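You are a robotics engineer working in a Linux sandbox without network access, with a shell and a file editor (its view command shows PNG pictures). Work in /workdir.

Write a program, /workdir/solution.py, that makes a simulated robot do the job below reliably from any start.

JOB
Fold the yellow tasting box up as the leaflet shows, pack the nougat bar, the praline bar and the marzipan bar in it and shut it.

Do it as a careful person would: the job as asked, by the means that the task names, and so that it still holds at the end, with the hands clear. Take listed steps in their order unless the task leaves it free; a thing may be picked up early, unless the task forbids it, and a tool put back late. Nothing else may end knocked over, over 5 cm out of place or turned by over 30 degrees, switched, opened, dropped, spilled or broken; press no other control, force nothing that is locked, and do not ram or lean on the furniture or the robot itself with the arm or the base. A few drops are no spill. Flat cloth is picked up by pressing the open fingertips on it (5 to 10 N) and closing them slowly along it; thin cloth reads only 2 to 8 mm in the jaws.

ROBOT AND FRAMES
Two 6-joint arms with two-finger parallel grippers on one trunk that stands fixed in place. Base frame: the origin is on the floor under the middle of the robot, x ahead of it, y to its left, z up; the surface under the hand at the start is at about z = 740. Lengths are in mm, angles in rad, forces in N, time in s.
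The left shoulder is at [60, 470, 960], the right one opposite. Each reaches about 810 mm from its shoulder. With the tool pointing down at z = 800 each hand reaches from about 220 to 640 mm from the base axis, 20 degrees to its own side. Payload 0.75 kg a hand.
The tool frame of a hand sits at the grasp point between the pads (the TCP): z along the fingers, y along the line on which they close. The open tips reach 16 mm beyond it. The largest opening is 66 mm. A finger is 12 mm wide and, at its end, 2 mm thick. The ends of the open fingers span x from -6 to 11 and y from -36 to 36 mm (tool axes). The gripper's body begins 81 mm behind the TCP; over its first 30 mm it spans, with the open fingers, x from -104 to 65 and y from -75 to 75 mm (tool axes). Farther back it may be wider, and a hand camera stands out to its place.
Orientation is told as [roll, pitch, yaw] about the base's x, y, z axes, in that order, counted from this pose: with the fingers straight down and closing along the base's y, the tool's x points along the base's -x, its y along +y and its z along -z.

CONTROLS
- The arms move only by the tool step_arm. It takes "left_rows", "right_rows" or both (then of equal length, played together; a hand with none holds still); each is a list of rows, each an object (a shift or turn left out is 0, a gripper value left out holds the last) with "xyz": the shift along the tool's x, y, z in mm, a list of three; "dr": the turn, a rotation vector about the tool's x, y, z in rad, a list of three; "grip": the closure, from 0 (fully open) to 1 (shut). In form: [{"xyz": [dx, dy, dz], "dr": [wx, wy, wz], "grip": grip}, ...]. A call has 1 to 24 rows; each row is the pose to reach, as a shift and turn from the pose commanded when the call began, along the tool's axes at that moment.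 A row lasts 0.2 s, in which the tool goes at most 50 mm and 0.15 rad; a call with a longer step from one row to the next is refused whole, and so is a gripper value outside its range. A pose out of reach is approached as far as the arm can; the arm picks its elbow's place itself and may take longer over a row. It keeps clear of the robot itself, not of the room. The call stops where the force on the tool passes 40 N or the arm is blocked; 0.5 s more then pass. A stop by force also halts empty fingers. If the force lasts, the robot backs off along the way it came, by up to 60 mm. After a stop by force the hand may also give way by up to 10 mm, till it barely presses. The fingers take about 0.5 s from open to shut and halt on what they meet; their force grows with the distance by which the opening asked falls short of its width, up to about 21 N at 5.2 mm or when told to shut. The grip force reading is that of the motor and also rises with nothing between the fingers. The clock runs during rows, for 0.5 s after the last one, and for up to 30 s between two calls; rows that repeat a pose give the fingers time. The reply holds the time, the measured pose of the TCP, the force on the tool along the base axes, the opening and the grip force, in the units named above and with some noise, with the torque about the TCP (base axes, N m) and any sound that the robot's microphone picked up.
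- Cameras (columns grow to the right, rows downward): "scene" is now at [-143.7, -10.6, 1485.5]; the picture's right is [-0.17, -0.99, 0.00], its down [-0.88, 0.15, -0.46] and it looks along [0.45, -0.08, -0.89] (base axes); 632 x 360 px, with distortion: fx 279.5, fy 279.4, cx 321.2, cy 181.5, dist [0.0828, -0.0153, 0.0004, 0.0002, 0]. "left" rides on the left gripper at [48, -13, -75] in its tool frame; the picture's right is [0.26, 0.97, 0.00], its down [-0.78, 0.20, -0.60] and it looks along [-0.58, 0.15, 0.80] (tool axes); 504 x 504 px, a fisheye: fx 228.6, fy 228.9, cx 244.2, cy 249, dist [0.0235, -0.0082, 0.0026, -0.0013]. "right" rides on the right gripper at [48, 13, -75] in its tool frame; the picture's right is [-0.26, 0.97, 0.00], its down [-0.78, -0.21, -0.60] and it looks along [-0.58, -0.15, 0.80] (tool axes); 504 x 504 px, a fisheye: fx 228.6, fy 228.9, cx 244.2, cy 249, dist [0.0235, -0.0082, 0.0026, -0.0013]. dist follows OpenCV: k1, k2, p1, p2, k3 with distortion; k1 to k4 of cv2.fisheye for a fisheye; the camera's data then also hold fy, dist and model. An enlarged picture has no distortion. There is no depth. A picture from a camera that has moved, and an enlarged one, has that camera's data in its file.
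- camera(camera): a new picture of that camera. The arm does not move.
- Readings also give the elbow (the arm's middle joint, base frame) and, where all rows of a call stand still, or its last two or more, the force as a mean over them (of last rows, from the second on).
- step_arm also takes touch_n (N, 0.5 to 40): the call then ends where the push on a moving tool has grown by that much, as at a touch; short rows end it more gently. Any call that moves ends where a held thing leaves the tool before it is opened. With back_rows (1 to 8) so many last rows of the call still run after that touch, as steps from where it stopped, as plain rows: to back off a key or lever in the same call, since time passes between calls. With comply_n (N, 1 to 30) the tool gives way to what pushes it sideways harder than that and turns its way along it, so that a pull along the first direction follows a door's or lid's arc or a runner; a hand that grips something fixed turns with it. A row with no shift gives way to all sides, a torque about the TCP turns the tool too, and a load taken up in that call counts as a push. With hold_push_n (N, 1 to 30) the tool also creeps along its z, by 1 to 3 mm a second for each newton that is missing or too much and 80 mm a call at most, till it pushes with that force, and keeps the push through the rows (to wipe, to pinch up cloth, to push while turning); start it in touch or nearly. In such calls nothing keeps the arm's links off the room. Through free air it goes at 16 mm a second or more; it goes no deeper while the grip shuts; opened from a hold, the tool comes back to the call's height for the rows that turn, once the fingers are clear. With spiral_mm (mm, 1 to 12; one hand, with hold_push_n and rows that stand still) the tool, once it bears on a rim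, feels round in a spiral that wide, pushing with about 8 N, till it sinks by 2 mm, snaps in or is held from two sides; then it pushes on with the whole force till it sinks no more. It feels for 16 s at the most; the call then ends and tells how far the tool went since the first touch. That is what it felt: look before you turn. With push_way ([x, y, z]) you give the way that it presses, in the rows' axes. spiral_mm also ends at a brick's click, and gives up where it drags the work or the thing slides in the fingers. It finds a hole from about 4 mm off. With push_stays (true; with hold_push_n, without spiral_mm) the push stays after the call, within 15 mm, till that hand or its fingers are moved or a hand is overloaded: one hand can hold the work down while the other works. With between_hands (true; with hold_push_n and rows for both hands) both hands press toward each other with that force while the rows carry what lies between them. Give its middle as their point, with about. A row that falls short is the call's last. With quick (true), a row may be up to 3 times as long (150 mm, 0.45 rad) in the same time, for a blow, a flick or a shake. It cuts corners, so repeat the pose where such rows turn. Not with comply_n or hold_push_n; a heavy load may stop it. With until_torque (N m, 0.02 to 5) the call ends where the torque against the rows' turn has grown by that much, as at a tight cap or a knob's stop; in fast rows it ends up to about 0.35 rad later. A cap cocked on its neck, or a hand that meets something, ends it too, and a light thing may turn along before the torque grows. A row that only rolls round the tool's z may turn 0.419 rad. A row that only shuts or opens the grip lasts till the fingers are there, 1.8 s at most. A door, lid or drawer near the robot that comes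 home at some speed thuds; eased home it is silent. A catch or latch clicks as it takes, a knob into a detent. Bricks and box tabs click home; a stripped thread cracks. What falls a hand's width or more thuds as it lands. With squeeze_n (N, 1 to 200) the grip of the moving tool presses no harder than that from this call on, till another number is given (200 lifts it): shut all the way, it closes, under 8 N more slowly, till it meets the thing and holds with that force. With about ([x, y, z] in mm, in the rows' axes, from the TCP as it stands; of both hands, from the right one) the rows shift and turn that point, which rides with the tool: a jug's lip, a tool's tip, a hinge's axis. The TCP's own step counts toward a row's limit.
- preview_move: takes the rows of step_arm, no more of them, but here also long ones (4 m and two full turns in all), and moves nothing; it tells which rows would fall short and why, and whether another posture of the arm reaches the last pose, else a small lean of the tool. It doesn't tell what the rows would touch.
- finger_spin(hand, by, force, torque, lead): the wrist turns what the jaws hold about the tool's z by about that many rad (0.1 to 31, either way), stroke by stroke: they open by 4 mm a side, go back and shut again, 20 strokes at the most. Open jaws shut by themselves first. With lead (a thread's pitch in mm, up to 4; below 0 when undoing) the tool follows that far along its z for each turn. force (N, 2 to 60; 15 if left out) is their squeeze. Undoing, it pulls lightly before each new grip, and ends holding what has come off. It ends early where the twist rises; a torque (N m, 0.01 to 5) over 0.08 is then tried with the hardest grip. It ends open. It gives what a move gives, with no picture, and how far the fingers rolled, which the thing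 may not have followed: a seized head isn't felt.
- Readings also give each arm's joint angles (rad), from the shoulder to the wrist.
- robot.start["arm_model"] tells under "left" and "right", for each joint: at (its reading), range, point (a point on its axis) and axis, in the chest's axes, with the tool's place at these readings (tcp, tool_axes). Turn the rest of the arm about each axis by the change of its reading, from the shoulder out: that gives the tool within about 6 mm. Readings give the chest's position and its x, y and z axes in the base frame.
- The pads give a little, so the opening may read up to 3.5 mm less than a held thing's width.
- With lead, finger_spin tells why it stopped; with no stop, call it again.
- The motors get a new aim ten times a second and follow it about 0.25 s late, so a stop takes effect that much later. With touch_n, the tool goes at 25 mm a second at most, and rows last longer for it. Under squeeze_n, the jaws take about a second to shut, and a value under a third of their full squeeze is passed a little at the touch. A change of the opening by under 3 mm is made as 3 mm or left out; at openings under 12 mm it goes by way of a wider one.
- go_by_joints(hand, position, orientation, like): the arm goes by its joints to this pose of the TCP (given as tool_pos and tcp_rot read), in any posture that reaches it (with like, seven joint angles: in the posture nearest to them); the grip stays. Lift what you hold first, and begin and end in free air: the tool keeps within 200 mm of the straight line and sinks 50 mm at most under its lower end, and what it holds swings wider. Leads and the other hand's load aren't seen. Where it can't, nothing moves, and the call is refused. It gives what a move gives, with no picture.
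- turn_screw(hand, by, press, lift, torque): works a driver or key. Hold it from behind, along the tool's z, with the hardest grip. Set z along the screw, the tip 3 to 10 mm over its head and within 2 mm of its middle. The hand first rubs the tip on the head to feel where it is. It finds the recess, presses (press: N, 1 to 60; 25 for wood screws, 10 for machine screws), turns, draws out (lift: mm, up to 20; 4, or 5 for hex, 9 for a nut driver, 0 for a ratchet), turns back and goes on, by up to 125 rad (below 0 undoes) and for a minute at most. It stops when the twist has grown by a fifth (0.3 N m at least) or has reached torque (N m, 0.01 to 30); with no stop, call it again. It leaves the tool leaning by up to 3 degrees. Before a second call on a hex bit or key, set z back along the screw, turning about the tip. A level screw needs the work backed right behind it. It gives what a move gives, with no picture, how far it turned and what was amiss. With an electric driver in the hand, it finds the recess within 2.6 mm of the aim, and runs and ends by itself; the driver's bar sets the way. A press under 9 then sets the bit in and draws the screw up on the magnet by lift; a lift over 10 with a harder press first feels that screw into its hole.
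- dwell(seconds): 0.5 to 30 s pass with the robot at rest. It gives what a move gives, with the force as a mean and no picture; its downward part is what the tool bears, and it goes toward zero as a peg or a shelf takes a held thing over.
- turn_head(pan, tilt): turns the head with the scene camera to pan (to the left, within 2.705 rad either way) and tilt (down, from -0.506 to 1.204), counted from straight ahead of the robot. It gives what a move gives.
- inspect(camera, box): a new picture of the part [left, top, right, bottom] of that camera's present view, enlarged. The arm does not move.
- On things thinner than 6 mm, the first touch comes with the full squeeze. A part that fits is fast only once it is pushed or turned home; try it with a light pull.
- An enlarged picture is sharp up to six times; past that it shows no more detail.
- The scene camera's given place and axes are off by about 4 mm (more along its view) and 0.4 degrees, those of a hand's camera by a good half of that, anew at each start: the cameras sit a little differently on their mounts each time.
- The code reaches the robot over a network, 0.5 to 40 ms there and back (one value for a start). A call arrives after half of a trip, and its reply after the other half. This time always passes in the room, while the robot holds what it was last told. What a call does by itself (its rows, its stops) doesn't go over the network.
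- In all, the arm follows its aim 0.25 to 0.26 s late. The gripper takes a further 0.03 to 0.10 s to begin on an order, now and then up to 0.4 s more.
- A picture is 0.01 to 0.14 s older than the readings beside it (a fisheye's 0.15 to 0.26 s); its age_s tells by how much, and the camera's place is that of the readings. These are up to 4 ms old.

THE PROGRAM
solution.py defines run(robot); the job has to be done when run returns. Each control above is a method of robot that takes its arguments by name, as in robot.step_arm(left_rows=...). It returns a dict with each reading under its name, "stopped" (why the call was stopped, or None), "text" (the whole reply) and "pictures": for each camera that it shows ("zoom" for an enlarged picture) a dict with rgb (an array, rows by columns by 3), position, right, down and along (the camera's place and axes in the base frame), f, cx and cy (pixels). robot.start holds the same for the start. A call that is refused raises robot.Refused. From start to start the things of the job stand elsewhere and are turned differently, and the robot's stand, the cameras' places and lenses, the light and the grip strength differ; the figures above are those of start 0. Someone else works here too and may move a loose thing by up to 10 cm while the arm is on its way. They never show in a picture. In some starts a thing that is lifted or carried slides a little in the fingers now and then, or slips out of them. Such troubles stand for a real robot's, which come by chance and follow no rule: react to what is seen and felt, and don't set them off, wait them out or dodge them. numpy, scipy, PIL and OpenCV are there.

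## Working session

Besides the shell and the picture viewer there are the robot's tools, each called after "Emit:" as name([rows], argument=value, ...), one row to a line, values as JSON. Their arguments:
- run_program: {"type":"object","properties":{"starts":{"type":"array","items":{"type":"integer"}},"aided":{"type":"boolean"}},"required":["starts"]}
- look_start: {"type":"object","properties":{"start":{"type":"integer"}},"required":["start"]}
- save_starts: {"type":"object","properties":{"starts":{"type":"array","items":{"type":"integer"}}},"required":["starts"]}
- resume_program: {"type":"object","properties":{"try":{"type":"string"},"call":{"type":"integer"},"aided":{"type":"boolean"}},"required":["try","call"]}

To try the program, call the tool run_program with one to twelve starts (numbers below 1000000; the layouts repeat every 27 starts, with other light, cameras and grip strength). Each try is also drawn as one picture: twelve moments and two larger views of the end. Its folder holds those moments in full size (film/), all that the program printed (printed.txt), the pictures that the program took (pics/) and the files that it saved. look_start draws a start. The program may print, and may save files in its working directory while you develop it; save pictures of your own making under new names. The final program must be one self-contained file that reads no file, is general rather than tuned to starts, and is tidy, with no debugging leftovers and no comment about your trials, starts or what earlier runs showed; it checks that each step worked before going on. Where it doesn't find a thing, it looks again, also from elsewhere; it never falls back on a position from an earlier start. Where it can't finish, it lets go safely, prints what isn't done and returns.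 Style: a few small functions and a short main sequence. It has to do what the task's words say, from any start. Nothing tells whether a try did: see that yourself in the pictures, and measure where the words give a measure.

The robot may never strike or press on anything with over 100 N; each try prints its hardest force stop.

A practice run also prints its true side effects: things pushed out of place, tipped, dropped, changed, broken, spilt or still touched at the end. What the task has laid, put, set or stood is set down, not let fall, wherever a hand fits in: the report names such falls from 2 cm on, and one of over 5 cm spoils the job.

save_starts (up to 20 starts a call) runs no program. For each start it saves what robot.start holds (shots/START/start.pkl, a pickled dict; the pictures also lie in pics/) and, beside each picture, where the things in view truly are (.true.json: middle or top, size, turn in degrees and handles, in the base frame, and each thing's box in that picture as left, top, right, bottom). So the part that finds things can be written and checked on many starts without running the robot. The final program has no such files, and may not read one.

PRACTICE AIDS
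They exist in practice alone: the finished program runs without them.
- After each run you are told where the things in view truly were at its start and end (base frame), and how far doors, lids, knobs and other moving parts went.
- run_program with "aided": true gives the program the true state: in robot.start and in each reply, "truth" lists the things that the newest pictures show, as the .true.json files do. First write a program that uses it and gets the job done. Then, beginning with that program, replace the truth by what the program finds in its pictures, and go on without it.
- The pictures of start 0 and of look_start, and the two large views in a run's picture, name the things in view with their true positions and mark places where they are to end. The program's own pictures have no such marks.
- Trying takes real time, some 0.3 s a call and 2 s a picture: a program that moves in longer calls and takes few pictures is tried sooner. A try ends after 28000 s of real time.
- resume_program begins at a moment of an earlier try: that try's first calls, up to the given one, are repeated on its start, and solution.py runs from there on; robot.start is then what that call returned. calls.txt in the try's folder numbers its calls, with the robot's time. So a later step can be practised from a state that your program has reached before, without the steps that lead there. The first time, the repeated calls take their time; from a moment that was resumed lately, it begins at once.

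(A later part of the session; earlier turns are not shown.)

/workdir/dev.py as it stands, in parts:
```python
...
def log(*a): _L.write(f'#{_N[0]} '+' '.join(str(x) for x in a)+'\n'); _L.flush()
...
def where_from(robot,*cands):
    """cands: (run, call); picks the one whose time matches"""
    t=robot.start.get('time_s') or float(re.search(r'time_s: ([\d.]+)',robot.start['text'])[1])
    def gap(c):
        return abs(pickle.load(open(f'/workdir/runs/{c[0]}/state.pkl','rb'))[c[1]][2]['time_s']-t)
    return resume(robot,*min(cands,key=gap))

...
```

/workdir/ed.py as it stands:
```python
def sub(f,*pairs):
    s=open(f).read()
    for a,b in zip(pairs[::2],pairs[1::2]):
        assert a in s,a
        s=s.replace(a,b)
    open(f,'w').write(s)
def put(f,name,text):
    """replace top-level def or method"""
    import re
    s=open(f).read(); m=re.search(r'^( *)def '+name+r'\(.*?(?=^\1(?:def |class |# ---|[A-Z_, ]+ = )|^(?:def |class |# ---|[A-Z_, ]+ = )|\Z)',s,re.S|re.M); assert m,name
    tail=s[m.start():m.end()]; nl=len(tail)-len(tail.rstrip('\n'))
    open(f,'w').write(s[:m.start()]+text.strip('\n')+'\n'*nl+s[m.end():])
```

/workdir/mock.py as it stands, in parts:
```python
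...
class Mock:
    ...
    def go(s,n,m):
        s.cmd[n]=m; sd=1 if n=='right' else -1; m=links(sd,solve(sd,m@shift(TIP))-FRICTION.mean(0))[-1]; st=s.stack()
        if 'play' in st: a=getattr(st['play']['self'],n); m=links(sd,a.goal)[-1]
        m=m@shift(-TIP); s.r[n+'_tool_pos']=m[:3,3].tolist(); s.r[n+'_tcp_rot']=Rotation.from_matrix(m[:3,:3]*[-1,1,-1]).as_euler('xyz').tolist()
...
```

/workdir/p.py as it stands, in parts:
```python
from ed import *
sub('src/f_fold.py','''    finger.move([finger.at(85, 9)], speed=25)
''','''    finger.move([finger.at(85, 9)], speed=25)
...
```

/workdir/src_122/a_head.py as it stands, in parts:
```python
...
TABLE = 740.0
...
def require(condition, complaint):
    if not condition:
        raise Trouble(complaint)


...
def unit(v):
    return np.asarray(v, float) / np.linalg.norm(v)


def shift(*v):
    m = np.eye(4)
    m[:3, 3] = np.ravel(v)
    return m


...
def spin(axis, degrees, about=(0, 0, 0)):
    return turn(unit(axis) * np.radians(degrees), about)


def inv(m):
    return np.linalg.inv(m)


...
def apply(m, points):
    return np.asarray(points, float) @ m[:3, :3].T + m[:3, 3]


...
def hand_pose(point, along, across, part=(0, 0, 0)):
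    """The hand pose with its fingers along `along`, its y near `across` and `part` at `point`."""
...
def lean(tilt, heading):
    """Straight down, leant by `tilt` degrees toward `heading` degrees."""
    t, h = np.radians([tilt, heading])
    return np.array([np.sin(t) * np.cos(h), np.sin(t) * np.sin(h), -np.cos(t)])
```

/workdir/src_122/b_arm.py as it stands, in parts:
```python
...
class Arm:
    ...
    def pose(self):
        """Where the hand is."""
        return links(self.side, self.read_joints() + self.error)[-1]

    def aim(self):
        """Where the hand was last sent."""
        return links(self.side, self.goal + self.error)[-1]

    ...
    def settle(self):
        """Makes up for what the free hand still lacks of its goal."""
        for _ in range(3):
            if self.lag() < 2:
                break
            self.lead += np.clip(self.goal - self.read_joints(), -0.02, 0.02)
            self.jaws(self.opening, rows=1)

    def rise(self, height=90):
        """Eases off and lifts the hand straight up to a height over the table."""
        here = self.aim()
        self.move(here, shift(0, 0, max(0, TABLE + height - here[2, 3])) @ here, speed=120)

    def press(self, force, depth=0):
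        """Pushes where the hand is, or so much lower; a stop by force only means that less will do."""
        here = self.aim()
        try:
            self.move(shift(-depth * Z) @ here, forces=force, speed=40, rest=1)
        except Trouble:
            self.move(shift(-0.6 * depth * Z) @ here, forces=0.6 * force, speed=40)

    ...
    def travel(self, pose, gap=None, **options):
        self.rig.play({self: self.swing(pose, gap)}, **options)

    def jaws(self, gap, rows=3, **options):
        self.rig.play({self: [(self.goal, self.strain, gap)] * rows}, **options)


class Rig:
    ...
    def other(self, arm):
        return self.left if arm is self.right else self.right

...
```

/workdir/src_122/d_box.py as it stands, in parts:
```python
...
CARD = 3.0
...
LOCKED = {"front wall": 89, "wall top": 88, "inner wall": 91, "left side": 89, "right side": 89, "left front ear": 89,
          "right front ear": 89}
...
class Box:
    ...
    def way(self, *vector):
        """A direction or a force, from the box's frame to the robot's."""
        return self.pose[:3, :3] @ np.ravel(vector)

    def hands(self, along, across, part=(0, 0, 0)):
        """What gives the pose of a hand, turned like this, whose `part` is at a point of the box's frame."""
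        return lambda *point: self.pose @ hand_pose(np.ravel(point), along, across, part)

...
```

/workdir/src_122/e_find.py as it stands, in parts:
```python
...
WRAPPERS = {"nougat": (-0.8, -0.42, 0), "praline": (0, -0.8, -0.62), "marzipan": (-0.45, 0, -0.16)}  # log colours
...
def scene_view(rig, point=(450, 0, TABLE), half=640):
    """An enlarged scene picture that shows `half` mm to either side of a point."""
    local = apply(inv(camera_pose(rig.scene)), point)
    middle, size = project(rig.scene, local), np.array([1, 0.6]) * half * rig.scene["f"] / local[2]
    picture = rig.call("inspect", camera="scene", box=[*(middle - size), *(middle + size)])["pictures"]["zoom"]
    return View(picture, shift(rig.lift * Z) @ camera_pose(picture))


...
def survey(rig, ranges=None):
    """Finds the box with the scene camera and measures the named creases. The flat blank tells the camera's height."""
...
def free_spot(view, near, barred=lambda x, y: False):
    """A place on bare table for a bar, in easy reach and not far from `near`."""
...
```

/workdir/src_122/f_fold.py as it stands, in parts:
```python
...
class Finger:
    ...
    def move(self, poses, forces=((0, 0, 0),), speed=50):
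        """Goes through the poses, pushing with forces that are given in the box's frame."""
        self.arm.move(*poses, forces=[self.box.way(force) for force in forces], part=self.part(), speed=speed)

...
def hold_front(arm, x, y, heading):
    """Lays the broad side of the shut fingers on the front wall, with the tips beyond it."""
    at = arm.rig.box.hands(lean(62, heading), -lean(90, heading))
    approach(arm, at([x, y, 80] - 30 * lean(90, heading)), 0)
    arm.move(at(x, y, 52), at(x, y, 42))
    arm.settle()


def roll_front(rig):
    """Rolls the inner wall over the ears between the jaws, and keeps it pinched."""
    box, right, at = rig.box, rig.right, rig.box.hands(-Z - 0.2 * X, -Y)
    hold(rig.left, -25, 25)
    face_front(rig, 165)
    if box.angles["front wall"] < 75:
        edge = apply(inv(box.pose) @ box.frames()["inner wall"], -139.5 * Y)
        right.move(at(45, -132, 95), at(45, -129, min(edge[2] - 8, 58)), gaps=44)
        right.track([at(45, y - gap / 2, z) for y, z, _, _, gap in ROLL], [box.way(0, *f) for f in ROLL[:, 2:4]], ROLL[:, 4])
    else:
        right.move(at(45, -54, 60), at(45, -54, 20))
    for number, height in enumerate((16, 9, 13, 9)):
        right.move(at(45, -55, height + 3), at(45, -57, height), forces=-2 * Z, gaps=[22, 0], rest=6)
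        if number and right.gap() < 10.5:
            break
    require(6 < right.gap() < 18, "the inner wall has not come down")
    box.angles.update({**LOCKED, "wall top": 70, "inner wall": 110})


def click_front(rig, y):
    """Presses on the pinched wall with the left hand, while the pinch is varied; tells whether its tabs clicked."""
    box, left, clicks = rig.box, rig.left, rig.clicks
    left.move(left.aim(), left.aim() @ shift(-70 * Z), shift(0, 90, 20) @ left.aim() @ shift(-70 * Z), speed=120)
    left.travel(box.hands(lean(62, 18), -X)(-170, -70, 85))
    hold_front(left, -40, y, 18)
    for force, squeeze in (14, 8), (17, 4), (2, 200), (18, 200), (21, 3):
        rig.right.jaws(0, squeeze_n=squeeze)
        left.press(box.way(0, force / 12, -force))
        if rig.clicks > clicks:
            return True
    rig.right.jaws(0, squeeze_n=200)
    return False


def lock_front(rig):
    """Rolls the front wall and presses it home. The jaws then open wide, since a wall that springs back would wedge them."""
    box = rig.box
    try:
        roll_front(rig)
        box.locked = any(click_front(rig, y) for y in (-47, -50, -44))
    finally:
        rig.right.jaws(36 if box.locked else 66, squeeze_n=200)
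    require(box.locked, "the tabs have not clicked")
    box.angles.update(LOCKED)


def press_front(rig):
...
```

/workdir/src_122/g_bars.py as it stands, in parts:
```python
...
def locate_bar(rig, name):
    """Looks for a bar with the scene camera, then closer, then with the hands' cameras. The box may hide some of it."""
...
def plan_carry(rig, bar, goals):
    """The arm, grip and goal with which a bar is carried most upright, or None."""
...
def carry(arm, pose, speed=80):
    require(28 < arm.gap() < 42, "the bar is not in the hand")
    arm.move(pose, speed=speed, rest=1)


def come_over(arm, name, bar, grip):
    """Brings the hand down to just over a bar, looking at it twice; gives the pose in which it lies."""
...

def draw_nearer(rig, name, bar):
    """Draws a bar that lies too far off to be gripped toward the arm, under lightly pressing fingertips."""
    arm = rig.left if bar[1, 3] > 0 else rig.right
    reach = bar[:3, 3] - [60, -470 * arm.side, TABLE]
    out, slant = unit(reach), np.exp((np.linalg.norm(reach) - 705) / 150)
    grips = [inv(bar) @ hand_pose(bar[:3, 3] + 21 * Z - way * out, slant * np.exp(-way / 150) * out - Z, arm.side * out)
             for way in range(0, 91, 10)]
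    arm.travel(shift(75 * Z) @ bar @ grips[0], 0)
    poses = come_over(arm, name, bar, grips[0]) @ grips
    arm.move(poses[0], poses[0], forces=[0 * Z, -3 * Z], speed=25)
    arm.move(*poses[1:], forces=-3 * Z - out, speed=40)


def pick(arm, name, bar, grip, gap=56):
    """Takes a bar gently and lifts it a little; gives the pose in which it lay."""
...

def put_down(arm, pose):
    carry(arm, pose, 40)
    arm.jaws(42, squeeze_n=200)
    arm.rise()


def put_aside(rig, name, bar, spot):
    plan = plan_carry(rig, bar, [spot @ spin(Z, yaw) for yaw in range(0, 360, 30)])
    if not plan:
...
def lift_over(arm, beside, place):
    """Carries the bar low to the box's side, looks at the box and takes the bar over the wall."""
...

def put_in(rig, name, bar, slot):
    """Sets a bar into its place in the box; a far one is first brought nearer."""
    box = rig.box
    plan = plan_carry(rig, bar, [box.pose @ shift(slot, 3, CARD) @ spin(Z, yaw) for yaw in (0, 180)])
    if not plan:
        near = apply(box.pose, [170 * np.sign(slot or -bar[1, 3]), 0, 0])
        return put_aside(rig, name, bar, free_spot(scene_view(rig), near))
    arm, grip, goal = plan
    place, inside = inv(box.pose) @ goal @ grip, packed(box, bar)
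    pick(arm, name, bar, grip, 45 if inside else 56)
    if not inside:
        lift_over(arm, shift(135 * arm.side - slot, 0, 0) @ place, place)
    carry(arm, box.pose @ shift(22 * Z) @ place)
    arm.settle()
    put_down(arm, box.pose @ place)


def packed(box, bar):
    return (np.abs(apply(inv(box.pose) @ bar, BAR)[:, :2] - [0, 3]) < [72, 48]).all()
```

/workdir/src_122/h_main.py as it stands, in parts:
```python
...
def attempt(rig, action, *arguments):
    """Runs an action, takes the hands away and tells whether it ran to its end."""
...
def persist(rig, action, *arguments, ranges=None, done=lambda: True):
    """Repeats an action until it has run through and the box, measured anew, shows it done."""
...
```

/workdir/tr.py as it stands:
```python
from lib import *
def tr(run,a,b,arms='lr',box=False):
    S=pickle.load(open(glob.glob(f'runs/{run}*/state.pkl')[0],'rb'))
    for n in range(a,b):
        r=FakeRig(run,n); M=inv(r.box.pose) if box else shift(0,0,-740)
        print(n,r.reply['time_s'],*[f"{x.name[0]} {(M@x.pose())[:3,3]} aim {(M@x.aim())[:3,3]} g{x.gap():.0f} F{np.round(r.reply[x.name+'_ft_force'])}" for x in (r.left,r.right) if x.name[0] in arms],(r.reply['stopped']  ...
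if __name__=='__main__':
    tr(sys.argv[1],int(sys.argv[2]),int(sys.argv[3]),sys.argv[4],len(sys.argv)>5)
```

```bash
cd /workdir && python3 - <<'E'
from ed import *
f='src/f_fold.py'
put(f,'click_front','''
def click_front(rig, y):
    """Presses on the pinched wall with the left hand, while the pinch is varied; tells whether its tabs have clicked."""
    box, left = rig.box, rig.left
    left.move(left.aim(), left.aim() @ shift(-70 * Z), shift(0, 90, 20) @ left.aim() @ shift(-70 * Z), speed=120)
    left.travel(box.hands(lean(62, 18), -X)(-170, -70, 85))
    hold_front(left, -40, y, 18)
    for gap, squeeze, force in (0, 8, 14), (0, 4, 17), (14, 200, 18), (0, 200, 2), (0, 3, 21), (18, 200, 21), (0, 200, 16):
        rig.right.jaws(gap, squeeze_n=squeeze)
        left.press(box.way(0, force / 12, -force))
        if rig.clicks:
            return True
    return False
''')
put(f,'lock_front','''
def lock_front(rig):
    """Rolls the front wall and presses it home. The jaws then open wide, since a wall that springs back would wedge them."""
    try:
        roll_front(rig)
        any(click_front(rig, y) for y in (-47, -50, -44))
    finally:
        rig.right.jaws(36 if rig.clicks else 66, squeeze_n=200)
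    require(rig.clicks, "the tabs have not clicked")
    rig.box.locked = True
    rig.box.angles.update(LOCKED)
''')
sub(f,'''    if box.angles["front wall"] < 75:
        edge =''','''    if box.angles["front wall"] < 75:
        rig.clicks = 0
        edge =''')
E
sed -n '/after 6/,$p' runs/122_start168/log.txt | cut -c1-150 | head -24; python3 tr.py 122_start168 504 518 r b
```

```text
#447 MARK after 6 fold_lid t 766.7 real 863
#448  bar nougat [ 580. -324.] nou(585,-324,750,117) pra(471,-372,750,-108) mar(472,383,750,103)
#450 put_in praline 45
#461  look r [1,-4,3] 73% 90% 378,-5,-88 d(-7,-6,0) RLW=94/114
#475  survey 87% 378,-7,-88 d(-7,-1,-0) RLW=94/114 LLW=90/110
#476  bar nougat [ 580. -324.] nou(585,-324,750,117) pra(378,-52,753,-89) mar(472,383,750,103)
#478 put_in nougat 0
#492  look r [-1,2,0] 89% 378,-7,-88 d(-8,-3,0) RLW=94/114 BW=32/39
#506  survey 88% 378,-7,-88 d(-7,-1,-0) RLW=94/114 LLW=90/109
#507  bar nougat [376.  -9.] nou(379,-9,753,91) pra(378,-61,753,-90) mar(472,383,750,103)
#509 put_in praline 45
#517 PRINT put_in: a move fell short: stopped in row 1 (right hand): the force on the tool passed its limit at 53 N (the readings are from after the s
#528  survey 86% 382,-5,-89 d(-8,-1,1) RLW=94/114 LLW=90/109
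#529  bar nougat [379.  -8.] nou(383,-7,753,91) pra(381,-59,753,-91) mar(472,383,750,103)
#531 put_in praline 45
#539 PRINT put_in: a move fell short: stopped in row 1 (right hand): the force on the tool passed its limit at 46 N (the readings are from after the s
#550  survey 86% 386,-1,-89 d(-8,0,0) RS=92 RLW=94/114 LLW=90/109 RBE=87
#551  bar nougat [383.  -4.] nou(387,-3,753,91) pra(385,-55,753,-91) mar(472,383,750,103)
#553 put_in praline 45
#564  look r [0,0,0] -36%! -14%! -33%! -13%! -13%! 390,-73,-88 tilt6 d(-12,72,-1) RLW=94/114 LLW=90/109
#567 PRINT put_in: the box is not as it was [('put_in', 1407), ('lift_over', 1386), ('look', 1689)]
#578  survey -140%! 85% 389,-73,-89 d(-7,0,1) RLW=94/114
#579  bar nougat [387. -77.] nou(390,-77,753,91) pra(388,-134,753,-89) mar(472,383,750,103)
#581 slide
504 838.9 r [ 1.1  3.5 83. ] aim [ 0.  3. 90.] g42 F[ 2.  4. -6.] 
505 841.6 r [385.2 -84.6 241.4] aim [387.  -85.3 240. ] g42 F[8. 4. 4.] 
506 841.6 r [387.6 -82.9 241.4] aim [389.5 -83.5 240. ] g42 F[8. 4. 4.] 
507 841.6 r [387.6 -82.9 241.4] aim [389.5 -83.5 240. ] g42 F[8. 4. 4.] 
508 841.6 r [387.6 -82.9 241.4] aim [389.5 -83.5 240. ] g42 F[8. 4. 4.] 
509 841.6 r [387.6 -82.9 241.4] aim [389.5 -83.5 240. ] g42 F[8. 4. 4.] 
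510 844.9 r [56.4  2.2 88.1] aim [54.5  2.5 86. ] g66 F[ -8. -11.   0.] 
511 845.8 r [54.9  3.  88. ] aim [54.5  2.5 86. ] g66 F[ -9. -11.   2.] 
512 845.8 r [54.9  3.  88. ] aim [54.5  2.5 86. ] g66 F[ -9. -11.   2.] 
513 847.3 r [58.4  2.9 44.9] aim [59.3  1.6 44.6] g66 F[2. 2. 4.] 
514 847.3 r [58.4  2.9 44.9] aim [59.3  1.6 44.6] g66 F[2. 2. 4.] 
515 848.3 r [58.7  2.8 43. ] aim [59.3  1.6 44.6] g56 F[2. 3. 4.] 
516 849.7 r [53.8  5.8 42.9] aim [58.6  1.6 15.6] g57 F[-13. -14.  31.] 
517 850.6 r [52.2  7.2 43. ] aim [58.6  1.6 15.6] g55 F[-2. -3.  0.] stopped in row 1 (right hand):
```

```bash
cd /workdir && python3 tr.py 122_start168 483 504 r b | cut -c1-100; grep -E "^ *(49[5-9]|50[0-3]) " runs/122_start168/calls.txt | tr '\n' ' '
```

```text
483 811.0 r [328.4 198.3  45.2] aim [326.7 197.4  45.8] g66 F[3. 1. 4.] 
484 812.1 r [328.8 198.1  44.4] aim [326.7 197.4  45.8] g56 F[4. 2. 4.] 
485 813.4 r [328.9 198.6  15.7] aim [326.5 197.9  16. ] g56 F[3. 2. 3.] 
486 814.2 r [328.2 197.3  12.9] aim [326.5 197.9  16. ] g56 F[-7. -2.  4.] 
487 814.9 r [326.5 196.8  12.7] aim [326.5 197.9  16. ] g56 F[-2. -0.  3.] 
488 815.7 r [326.3 196.4  12.8] aim [326.5 197.9  16. ] g56 F[-9. -3.  0.] 
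489 819.2 r [326.6 195.7  13. ] aim [326.5 197.9  16. ] g35 F[-3. -1.  1.] 
490 820.6 r [326.5 194.9  34.9] aim [326.5 197.9  42. ] g35 F[ 0. -0. -7.] 
491 824.9 r [136.3   1.5  35.1] aim [135.   3.  37.] g35 F[10.  8. -6.] 
492 824.9 r [131.5   0.6  35.1] aim [130.2   2.1  37. ] g35 F[10.  8. -6.] 
493 826.2 r [136.6  -0.1  57.6] aim [135.   3.  61.] g35 F[ 3.  3. -7.] 
494 827.0 r [136.8   1.   58.9] aim [135.   3.  61.] g35 F[-0.  1. -6.] 
495 827.7 r [136.    3.9  61.2] aim [135.   3.  61.] g35 F[-0.  0. -6.] 
496 830.3 r [-0.7  1.2 58.9] aim [-0.  3. 61.] g35 F[-11. -16.   0.] 
497 831.4 r [-1.6  1.7 34.3] aim [ 0.  3. 36.] g35 F[ 2. -0.  3.] 
498 832.2 r [-0.9  1.2 32.9] aim [ 0.  3. 36.] g35 F[2. 5. 2.] 
499 832.9 r [ 0.6  2.4 32.6] aim [ 0.  3. 36.] g35 F[2. 4. 0.] 
500 833.7 r [ 2.2  3.3 31.8] aim [ 0.  3. 36.] g35 F[ 4.  8. -1.] 
501 835.0 r [ 3.   3.1 13.4] aim [ 0.  3. 14.] g35 F[-7. -9.  8.] 
502 836.4 r [4.1 2.2 8.4] aim [ 0.  3. 14.] g42 F[-10. -14.   3.] 
503 837.9 r [ 1.2  3.5 82.5] aim [ 0.  3. 90.] g42 F[-1. -0. -6.] 
495 827.7 s step_arm 496 830.3 s step_arm 497 831.4 s step_arm 498 832.2 s step_arm 499 832.9 s step_arm 500 833.7 s step_arm 501 835.0 s step_arm 502 836.4 s step_arm 503 837.9 s step_arm 
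```

```bash
cd /workdir && python3 - <<'E'
from ed import *
f='src/g_bars.py'
put(f,'draw_nearer','''
def drag(arm, name, bar, grips):
    """Slides a bar under lightly pressing fingertips, which go through poses that are given in its frame."""
    arm.travel(shift(75 * Z) @ bar @ grips[0], 0)
    poses = come_over(arm, name, bar, grips[0]) @ grips
    arm.move(poses[0], poses[0], forces=[0 * Z, -3 * Z], speed=25)
    arm.move(*poses[1:], forces=unit((poses[-1] - poses[0])[:3, 3]) - 3 * Z, speed=40)


def draw_nearer(rig, name, bar):
    """Draws a bar that lies too far off to be gripped toward the arm."""
    arm = rig.left if bar[1, 3] > 0 else rig.right
    reach = bar[:3, 3] - [60, -470 * arm.side, TABLE]
    out, slant = unit(reach), np.exp((np.linalg.norm(reach) - 705) / 150)
    poses = [hand_pose(bar[:3, 3] + 21 * Z - way * out, slant * np.exp(-way / 150) * out - Z, arm.side * out)
             for way in range(0, 91, 10)]
    drag(arm, name, bar, inv(bar) @ poses)
''')
put(f,'put_down','''
def put_down(arm, pose):
    """Sets the bar down and eases off, so that the hand does not sink when it opens."""
    carry(arm, pose, 40)
    arm.move(shift(2 * Z) @ pose)
    arm.jaws(42, squeeze_n=200)
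    arm.rise()
''')
put(f,'put_in','''
def put_in(rig, name, bar, slot):
    """Sets a bar into its place in the box. A far one is first brought nearer; one too near the box's side is slid."""
    box = rig.box
    plan = plan_carry(rig, bar, [box.pose @ shift(slot, 3, CARD) @ spin(Z, yaw) for yaw in (0, 180)])
    if not plan:
        near = apply(box.pose, [170 * np.sign(slot or -bar[1, 3]), 0, 0])
        return put_aside(rig, name, bar, free_spot(scene_view(rig), near))
    arm, grip, goal = plan
    x, y, _ = apply(inv(box.pose), bar[:3, 3])
    place, inside = inv(box.pose) @ goal @ grip, abs(x) < 75 and abs(y) < 55
    if inside and (x - slot) * slot > 0:
        return drag(arm, name, bar, [inv(bar) @ shift(box.way(way, 0, 10)) @ bar @ grip for way in (0, 0.9 * slot - x)])
    pick(arm, name, bar, grip, 45 if inside else 56)
    if not inside:
        lift_over(arm, shift(135 * arm.side - slot, 0, 0) @ place, place)
    carry(arm, box.pose @ shift(22 * Z) @ place)
    arm.settle()
    put_down(arm, box.pose @ place)
''')
sub(f,'''def packed(box, bar):
''','''def packed(box, bar):
    """Whether a bar lies in the box, clear of where the lid's wings and flap will go."""
''')
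E
cat > e.py <<'E'
def experiment(robot):
    rig=where_from(robot,('122_start168',506),('122_start162',253),('122_start163',275))
    if not rig.box.locked:
        persist(rig,lock_front); return
    attempt(rig,put_in,'praline',locate_bar(rig,'praline'),45); survey(rig); locate_bar(rig,'nougat')
    attempt(rig,put_in,'marzipan',locate_bar(rig,'marzipan'),-45); survey(rig)
    log([bool(packed(rig.box,locate_bar(rig,n))) for n in WRAPPERS])
E
cp e.py e_fix.py; cp e_full.py e.py; ./mk.sh; python3 mock.py; cp e_fix.py e.py; ./mk.sh
```

```text
#551 MARK after 8 shut t 814.3000000000015 real 36
```

Emit:
resume_program(try="122_start168", call=506, aided=true)

```text
start 168: the program ran to its end; ended at 888 s after 40 calls; force stops 0; side effects: none; picture: runs/123_start168/film.png
truly, at the start (base frame, mm): yellow tasting box middle [438.0, -33.0, 741.0], turned 10.0 degrees; nougat bar middle [528.0, -225.0, 750.0], turned 128.0 degrees; yellow tasting box inside top [438.0, -31.0, 743.0], turned 10.0 degrees; praline bar middle [471.0, -372.0, 750.0], turned -108.0 degrees; marzipan bar middle [472.0, 383.0, 750.0], turned 103.0 degrees; yellow tasting box left lid wing middle [322.0, 107.0, 741.0], turned to 0.0 degrees (shut 90.0, open 0.0); yellow tasting box left back ear middle [326.0, 29.0, 741.0], turned to 0.0 degrees (shut 90.0, open 0.0); yellow tasting box lid middle [412.0, 120.0, 741.0], turned to -0.0 degrees (shut 90.0, open 0.0); yellow tasting box back wall middle [424.0, 46.0, 741.0], turned to -0.0 degrees (shut 90.0, open 0.0); yellow tasting box left side middle [339.0, -50.0, 741.0], turned to 0.0 degrees (shut 90.0, open 0.0); yellow tasting box lid flap middle [400.0, 190.0, 741.0], turned to 0.0 degrees (shut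 90.0, open 0.0); yellow tasting box right lid wing middle [500.0, 138.0, 741.0], turned to 0.0 degrees (shut 90.0, open 0.0); yellow tasting box right back ear middle [523.0, 63.0, 741.0], turned to 0.0 degrees (shut 90.0, open 0.0); yellow tasting box left front ear middle [353.0, -129.0, 741.0], turned to 0.0 degrees (shut 90.0, open 0.0); yellow tasting box right side middle [537.0, -16.0, 741.0], turned to 0.0 degrees (shut 90.0, open 0.0); yellow tasting box front wall middle [452.0, -112.0, 741.0], turned to -0.0 degrees (shut 90.0, open 0.0)
truly, at the end (base frame, mm): yellow tasting box middle [376.0, 13.0, 741.0], turned -90.0 degrees; nougat bar middle [377.0, 11.0, 753.0], turned 89.0 degrees; yellow tasting box inside top [378.0, 13.0, 743.0], turned -90.0 degrees; praline bar middle [374.0, -44.0, 753.0], turned -92.0 degrees; marzipan bar middle [374.0, 56.0, 753.0], turned 90.0 degrees; yellow tasting box left side middle [376.0, 94.0, 760.0], turned to 88.8 degrees (shut 90.0, open 0.0); yellow tasting box left front ear middle [318.0, 72.0, 760.0], turned to 89.4 degrees (shut 90.0, open 0.0); yellow tasting box right side middle [376.0, -69.0, 760.0], turned to 88.8 degrees (shut 90.0, open 0.0); yellow tasting box left lid wing middle [509.0, 89.0, 807.0], turned to 89.8 degrees (shut 90.0, open 0.0); yellow tasting box right front ear middle [317.0, -46.0, 760.0], turned to 89.4 degrees (shut 90.0, open 0.0); yellow tasting box left back ear middle [437.0, 73.0, 760.0], turned to 82.1 degrees (shut 90.0, open 0.0); yellow tasting box right lid wing middle [509.0, -64.0, 806.0], turned to 94.5 degrees (shut 90.0, open 0.0); yellow tasting box right back ear middle [437.0, -48.0, 760.0], turned to 82.7 degrees (shut 90.0, open 0.0); yellow tasting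 box wall top middle [317.0, 13.0, 779.0], turned to 85.5 degrees (shut 90.0, open 0.0)
truly, parts that move: yellow tasting box left lid wing turns from 90 (shut) to 0 (open) degrees: 0 at the start, -0.1 to 152.8 on the way, 89.8 at the end; yellow tasting box left back ear turns from 90 (shut) to 0 (open) degrees: 0 at the start, -1.2 to 145.3 on the way, 82.1 at the end; yellow tasting box lid turns from 90 (shut) to 0 (open) degrees: -0 at the start, -0.1 to 15.2 on the way, 3.2 at the end; yellow tasting box back wall turns from 90 (shut) to 0 (open) degrees: -0 at the start, -0.2 to 85.3 on the way, 32.2 at the end; yellow tasting box left side turns from 90 (shut) to 0 (open) degrees: 0 at the start, -0.1 to 134.8 on the way, 88.8 at the end; yellow tasting box lid flap turns from 90 (shut) to 0 (open) degrees: 0 at the start, 0 to 95 on the way, 53.9 at the end; yellow tasting box right lid wing turns from 90 (shut) to 0 (open) degrees: 0 at the start, 0 to 161.3 on the way, 94.5 at the end; yellow tasting box right back ear turns from 90 (shut) to 0 (open) degrees: 0 at the start, -8.8 to 147.1 on the way, 82.7 at the end
```

Emit:
resume_program(try="122_start162", call=253, aided=true)

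```text
start 162: the program ran to its end; ended at 471 s after 32 calls; force stops 0; side effects: none; picture: runs/124_start162/film.png
truly, at the start (base frame, mm): yellow tasting box middle [451.0, 51.0, 741.0], turned -165.0 degrees; nougat bar middle [348.0, -268.0, 750.0], turned -109.0 degrees; yellow tasting box inside top [451.0, 49.0, 743.0], turned -165.0 degrees; praline bar middle [462.0, -299.0, 750.0], turned -160.0 degrees; marzipan bar middle [493.0, 418.0, 750.0], turned -143.0 degrees; yellow tasting box right back ear middle [375.0, -52.0, 741.0], turned to 0.0 degrees (shut 90.0, open 0.0); yellow tasting box right front ear middle [333.0, 102.0, 741.0], turned to -0.0 degrees (shut 90.0, open 0.0); yellow tasting box right lid wing middle [405.0, -125.0, 741.0], turned to 0.0 degrees (shut 90.0, open 0.0); yellow tasting box inner wall middle [418.0, 170.0, 741.0], turned to 0.0 degrees (shut 90.0, open 0.0); yellow tasting box right side middle [354.0, 24.0, 741.0], turned to 0.0 degrees (shut 90.0, open 0.0); yellow tasting box wall top middle [424.0, 149.0, 741.0], turned to -0.0 degrees (shut 90.0, open 0.0); yellow tasting box front wall middle [429.0, 128.0, 741.0], turned to -0.0 degrees (shut 90.0, open 0.0); yellow tasting box back wall middle [472.0, -27.0, 741.0], turned to -0.0 degrees (shut 90.0, open 0.0); yellow tasting box lid middle [492.0, -99.0, 741.0], turned to -0.0 degrees (shut 90.0, open 0.0); yellow tasting box left front ear middle [526.0, 155.0, 741.0], turned to 0.0 degrees (shut 90.0, open 0.0); yellow tasting box lid flap middle [510.0, -167.0, 741.0], turned to 0.0 degrees (shut 90.0, open 0.0)
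truly, at the end (base frame, mm): yellow tasting box middle [430.0, 12.0, 742.0], turned -87.0 degrees; nougat bar middle [376.0, -389.0, 750.0], turned -125.0 degrees; yellow tasting box inside top [431.0, 12.0, 743.0], turned -87.0 degrees; praline bar middle [462.0, -299.0, 750.0], turned -160.0 degrees; marzipan bar middle [493.0, 418.0, 750.0], turned -143.0 degrees; yellow tasting box left side middle [426.0, 94.0, 760.0], turned to 88.5 degrees (shut 90.0, open 0.0); yellow tasting box right side middle [433.0, -70.0, 760.0], turned to 88.5 degrees (shut 90.0, open 0.0); yellow tasting box left back ear middle [488.0, 76.0, 760.0], turned to 82.7 degrees (shut 90.0, open 0.0)
truly, parts that move: yellow tasting box right back ear turns from 90 (shut) to 0 (open) degrees: 0 at the start, -1.3 to 148.5 on the way, 83.7 at the end; yellow tasting box right front ear turns from 90 (shut) to 0 (open) degrees: -0 at the start, -1.4 to 149.5 on the way, 89.4 at the end; yellow tasting box right lid wing turns from 90 (shut) to 0 (open) degrees: 0 at the start, 0 to 0 on the way, 0 at the end; yellow tasting box inner wall turns from 90 (shut) to 0 (open) degrees: 0 at the start, 0 to 125.3 on the way, 95.7 at the end; yellow tasting box right side turns from 90 (shut) to 0 (open) degrees: 0 at the start, 0 to 134.6 on the way, 88.5 at the end; yellow tasting box wall top turns from 90 (shut) to 0 (open) degrees: -0 at the start, -0 to 84.2 on the way, 83.1 at the end; yellow tasting box front wall turns from 90 (shut) to 0 (open) degrees: -0 at the start, -0.1 to 91.1 on the way, 89.2 at the end; yellow tasting box back wall turns from 90 (shut) to 0 (open) degrees: -0 at the start, -0.1 to 7 on the way, -0 at the end
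```

```bash
cd /workdir && cut -c1-150 runs/123_*/log.txt runs/124_*/log.txt; python3 tr.py 123 508 516 r b | cut -c1-100
```

```text
#507 put_in praline 45
#517  survey 85% 376,13,-90 d(-8,-1,0) LS=89 LFE=89 RS=89 LLW=90/109 RFE=89 LBE=82 RLW=94/114 RBE=83
#518  bar nougat [373.  11.] nou(377,11,753,89) pra(374,-44,753,-92) mar(472,383,750,103)
#519 put_in marzipan -45
#530  look l [0,2,3] 93% 376,13,-90 d(-8,-0,-1) LLW=90/109 WT=86 IW=93 FW=89 BW=32 lid=3
#543  survey 84% 376,13,-90 d(-8,-1,0) LLW=90/108 RLW=94/114
#544  bar nougat [373.  11.] nou(377,11,753,89) pra(374,-44,753,-92) mar(374,56,753,90)
#546 [True, False, True]
#253 lock_front
#255  look l [0,0,0] 93% 432,7,-86 d(-1,-3,-1) LBE=83 LS=82 LFE=83 RBE=84 FW=40 IW=51/41 RS=80 RFE=84
#257   held (-25, 25) [-28,24,4]
#259  look r [-2,0,0] 96% 433,7,-86 d(-1,-3,-1)
#275  look l [1,2,-3] 95% 430,8,-87 d(2,-3,-0) RFE=90 WT=59/70 IW=120/110 FW=91 LFE=90 RS=87 LS=87
#280 TXT heard: click, click
#285  survey 90% 430,12,-87 d(2,-3,-1)
508 845.3 r [54.4  3.1 97.2] aim [54.4  2.3 96. ] g0 F[-6. -9.  2.] 
509 846.3 r [53.5  3.4 97.3] aim [54.4  2.3 96. ] g0 F[-4. -6.  2.] 
510 846.3 r [53.5  3.4 97.3] aim [54.4  2.3 96. ] g0 F[-4. -6.  2.] 
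511 847.8 r [58.8  3.  55.9] aim [59.5  1.3 55.9] g0 F[1. 2. 3.] 
512 847.8 r [58.8  3.  55.9] aim [59.5  1.3 55.9] g0 F[1. 2. 3.] 
513 850.2 r [57.8  2.8 24.8] aim [57.8  1.3 18.7] g0 F[-3. -6. 14.] 
514 851.5 r [38.1 -0.7 25. ] aim [43.9  1.  18.7] g0 F[ -7. -12.  10.] 
515 852.9 r [44.8  1.9 85.6] aim [43.9  1.  90. ] g0 F[-0. -1. -6.] 
```

```bash
cd /workdir && python3 - <<'E'
from ed import *
sub('src/g_bars.py','''    if inside and (x - slot) * slot > 0:
        return drag(arm, name, bar, [inv(bar) @ shift(box.way(way, 0, 10)) @ bar @ grip for way in (0, 0.9 * slot - x)])
''','''    if inside and (x - slot) * slot > 0:
        hold_front(rig.other(arm), -40 * arm.side, -47, 90 - 80 * arm.side)
        rig.other(arm).press(-14 * Z)
        return drag(arm, name, bar, [inv(bar) @ shift(box.way(way, 0, 11)) @ bar @ grip for way in (0, slot - x)])
''')
E
./mk.sh
```

```text
(no output)
```

Emit:
resume_program(try="122_start168", call=506, aided=true)

```text
start 168: the program ran to its end; ended at 899 s after 45 calls; force stops 0; side effects: none; picture: runs/125_start168/film.png
truly, at the start (base frame, mm): yellow tasting box middle [438.0, -33.0, 741.0], turned 10.0 degrees; nougat bar middle [528.0, -225.0, 750.0], turned 128.0 degrees; yellow tasting box inside top [438.0, -31.0, 743.0], turned 10.0 degrees; praline bar middle [471.0, -372.0, 750.0], turned -108.0 degrees; marzipan bar middle [472.0, 383.0, 750.0], turned 103.0 degrees; yellow tasting box left lid wing middle [322.0, 107.0, 741.0], turned to 0.0 degrees (shut 90.0, open 0.0); yellow tasting box left back ear middle [326.0, 29.0, 741.0], turned to 0.0 degrees (shut 90.0, open 0.0); yellow tasting box lid middle [412.0, 120.0, 741.0], turned to -0.0 degrees (shut 90.0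, open 0.0); yellow tasting box back wall middle [424.0, 46.0, 741.0], turned to -0.0 degrees (shut 90.0, open 0.0); yellow tasting box left side middle [339.0, -50.0, 741.0], turned to 0.0 degrees (shut 90.0, open 0.0); yellow tasting box lid flap middle [400.0, 190.0, 741.0], turned to 0.0 degrees (shut 90.0, open 0.0); yellow tasting box right lid wing middle [500.0, 138.0, 741.0], turned to 0.0 degrees (shut 90.0, open 0.0); yellow tasting box right back ear middle [523.0, 63.0, 741.0], turned to 0.0 degrees (shut 90.0, open 0.0); yellow tasting box left front ear middle [353.0, -129.0, 741.0], turned to 0.0 degrees (shut 90.0, open 0.0); yellow tasting box right side middle [537.0, -16.0, 741.0], turned to 0.0 degrees (shut 90.0, open 0.0); yellow tasting box front wall middle [452.0, -112.0, 741.0], turned to -0.0 degrees (shut 90.0, open 0.0)
truly, at the end (base frame, mm): yellow tasting box middle [378.0, -8.0, 741.0], turned -89.0 degrees; nougat bar middle [380.0, -14.0, 753.0], turned 92.0 degrees; yellow tasting box inside top [380.0, -8.0, 743.0], turned -89.0 degrees; praline bar middle [380.0, -51.0, 753.0], turned -90.0 degrees; marzipan bar middle [377.0, 34.0, 753.0], turned 90.0 degrees; yellow tasting box right side middle [380.0, -90.0, 760.0], turned to 89.3 degrees (shut 90.0, open 0.0); yellow tasting box left side middle [376.0, 74.0, 760.0], turned to 89.2 degrees (shut 90.0, open 0.0); yellow tasting box right lid wing middle [513.0, -81.0, 806.0], turned to 94.5 degrees (shut 90.0, open 0.0); yellow tasting box left front ear middle [318.0, 50.0, 760.0], turned to 89.4 degrees (shut 90.0, open 0.0); yellow tasting box right back ear middle [440.0, -67.0, 760.0], turned to 82.7 degrees (shut 90.0, open 0.0); yellow tasting box left lid wing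 middle [509.0, 72.0, 807.0], turned to 89.7 degrees (shut 90.0, open 0.0); yellow tasting box left back ear middle [437.0, 54.0, 760.0], turned to 82.7 degrees (shut 90.0, open 0.0); yellow tasting box wall top middle [319.0, -9.0, 778.0], turned to 91.0 degrees (shut 90.0, open 0.0)
truly, parts that move: yellow tasting box left lid wing turns from 90 (shut) to 0 (open) degrees: 0 at the start, 0 to 89.8 on the way, 89.7 at the end; yellow tasting box left back ear turns from 90 (shut) to 0 (open) degrees: 0 at the start, 0 to 82.7 on the way, 82.7 at the end; yellow tasting box lid turns from 90 (shut) to 0 (open) degrees: -0 at the start, -0 to 3.3 on the way, 3.3 at the end; yellow tasting box back wall turns from 90 (shut) to 0 (open) degrees: -0 at the start, -0 to 32.2 on the way, 32.2 at the end; yellow tasting box left side turns from 90 (shut) to 0 (open) degrees: 0 at the start, 0 to 89.3 on the way, 89.2 at the end; yellow tasting box lid flap turns from 90 (shut) to 0 (open) degrees: 0 at the start, 0 to 53.9 on the way, 53.9 at the end; yellow tasting box right lid wing turns from 90 (shut) to 0 (open) degrees: 0 at the start, 0 to 94.5 on the way, 94.5 at the end; yellow tasting box right back ear turns from 90 (shut) to 0 (open) degrees: 0 at the start, 0 to 82.7 on the way, 82.7 at the end
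```

```bash
cd /workdir && cut -c1-190 runs/125_*/log.txt; python3 tr.py 125 508 522 lr b | cut -c1-160
```

```text
#507 put_in praline 45
#509  look l [2,-5,7] 79% 80% 76% 79% 81% 378,-7,-88 d(-7,1,-1) LFE=89 LS=89 WT=86 IW=93 FW=89 LBE=82 BW=32 RS=89 LLW=90/109 RBE=83 lid=3
#521  survey 86% 377,-7,-89 d(-7,-1,1) RLW=94/114 LLW=90/109 WT=91
#522  bar nougat [374.  -9.] nou(378,-8,753,91) pra(379,-50,753,-90) mar(472,383,750,103)
#523 put_in marzipan -45
#535  look l [3,4,2] 95% 377,-7,-89 d(-6,-4,-0) LLW=90/109 IW=88
#548  survey 86% 378,-8,-89 d(-8,-1,1) RLW=94/114 LLW=90/109
#549  bar nougat [375. -14.] nou(380,-14,753,92) pra(380,-51,753,-90) mar(377,34,753,90)
#551 [True, True, True]
508 847.1 l [-69.4 -51.6  79.5] aim [-69.5 -52.2  80. ] g0 F[-6.  7.  5.] r [389.2 -83.2 241.6] aim [389.5 -83.5 240. ] g42 F[9. 4. 2.] 
509 847.1 l [-62.2 -52.2  86.9] aim [-62.3 -52.8  87.4] g0 F[-6.  7.  5.] r [392.3 -76.8 241.6] aim [392.6 -77.1 240. ] g42 F[9. 4. 2.] 
510 848.8 l [-39.1 -47.2  42.8] aim [-40. -47.  42.] g0 F[-5.  8.  8.] r [392.3 -76.8 241.6] aim [392.6 -77.1 240. ] g42 F[9. 3. 3.] 
511 850.2 l [-40.5 -48.4  42.3] aim [-40. -47.  42.] g0 F[ 0. -5. 25.] r [392.3 -76.8 241.6] aim [392.6 -77.1 240. ] g42 F[9. 4. 3.] 
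512 852.8 l [-40.6 -48.2  42.2] aim [-40. -47.  42.] g0 F[ 1. -5. 25.] r [55.6  1.9 97.5] aim [56.   2.7 97. ] g0 F[ -8. -11.   0.] 
513 853.7 l [-40.7 -48.2  42.1] aim [-40. -47.  42.] g0 F[-0. -3. 25.] r [54.4  2.6 96.4] aim [56.   2.7 97. ] g0 F[ -9. -11.   1.] 
514 853.7 l [-40.7 -48.2  42.1] aim [-40. -47.  42.] g0 F[-0. -3. 25.] r [54.4  2.6 96.4] aim [56.   2.7 97. ] g0 F[ -9. -11.   1.] 
515 855.2 l [-40.7 -48.2  42.1] aim [-40. -47.  42.] g0 F[ 1. -3. 24.] r [59.7 -0.3 56.1] aim [60.7  0.7 57.5] g0 F[1. 2. 4.] 
516 855.2 l [-40.7 -48.2  42.1] aim [-40. -47.  42.] g0 F[ 1. -3. 24.] r [59.7 -0.3 56.1] aim [60.7  0.7 57.5] g0 F[1. 2. 4.] 
517 857.9 l [-40.9 -48.1  41.9] aim [-40. -47.  42.] g0 F[ 1. -4. 24.] r [57.6  3.2 24.6] aim [59.3  0.5 16. ] g0 F[ -7. -12.  17.] 
518 858.8 l [-40.9 -48.1  41.9] aim [-40. -47.  42.] g0 F[ 1. -3. 24.] r [47.7  4.7 24.4] aim [49.9  0.4 16. ] g0 F[ -8. -16.  15.] 
519 860.7 l [-38.9 -46.6 116.8] aim [-40. -47. 116.] g0 F[ 6. -7. -8.] r [52.4  0.4 84.5] aim [49.9  0.4 90. ] g0 F[-1. -1. -7.] 
520 864.9 l [-407.3  -66.2  246.6] aim [-407.3  -65.6  240. ] g0 F[ 1.  0. -7.] r [392.6 -77.4 244.1] aim [392.6 -77.1 240. ] g0 F[8. 3. 1.] 
521 864.9 l [-409.2  -59.4  246.6] aim [-409.2  -58.8  240. ] g0 F[ 1.  0. -7.] r [390.5 -80.3 244.1] aim [390.5 -80.  240. ] g0 F[8. 3. 1.] 
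```

```bash
cd /workdir && python3 - <<'E'
from ed import *
sub('src/g_bars.py','''    arm.move(poses[0], poses[0], forces=[0 * Z, -3 * Z], speed=25)
''','''    arm.move(poses[0], speed=25)
    poses[:, 2, 3] += max(0, arm.pose()[2, 3] - poses[0, 2, 3] - 3)
    arm.move(poses[0], forces=-3 * Z, speed=25)
''')
E
cp e_full.py e.py; ./mk.sh; python3 mock.py
```

```text
#551 MARK after 8 shut t 814.3000000000015 real 37
```

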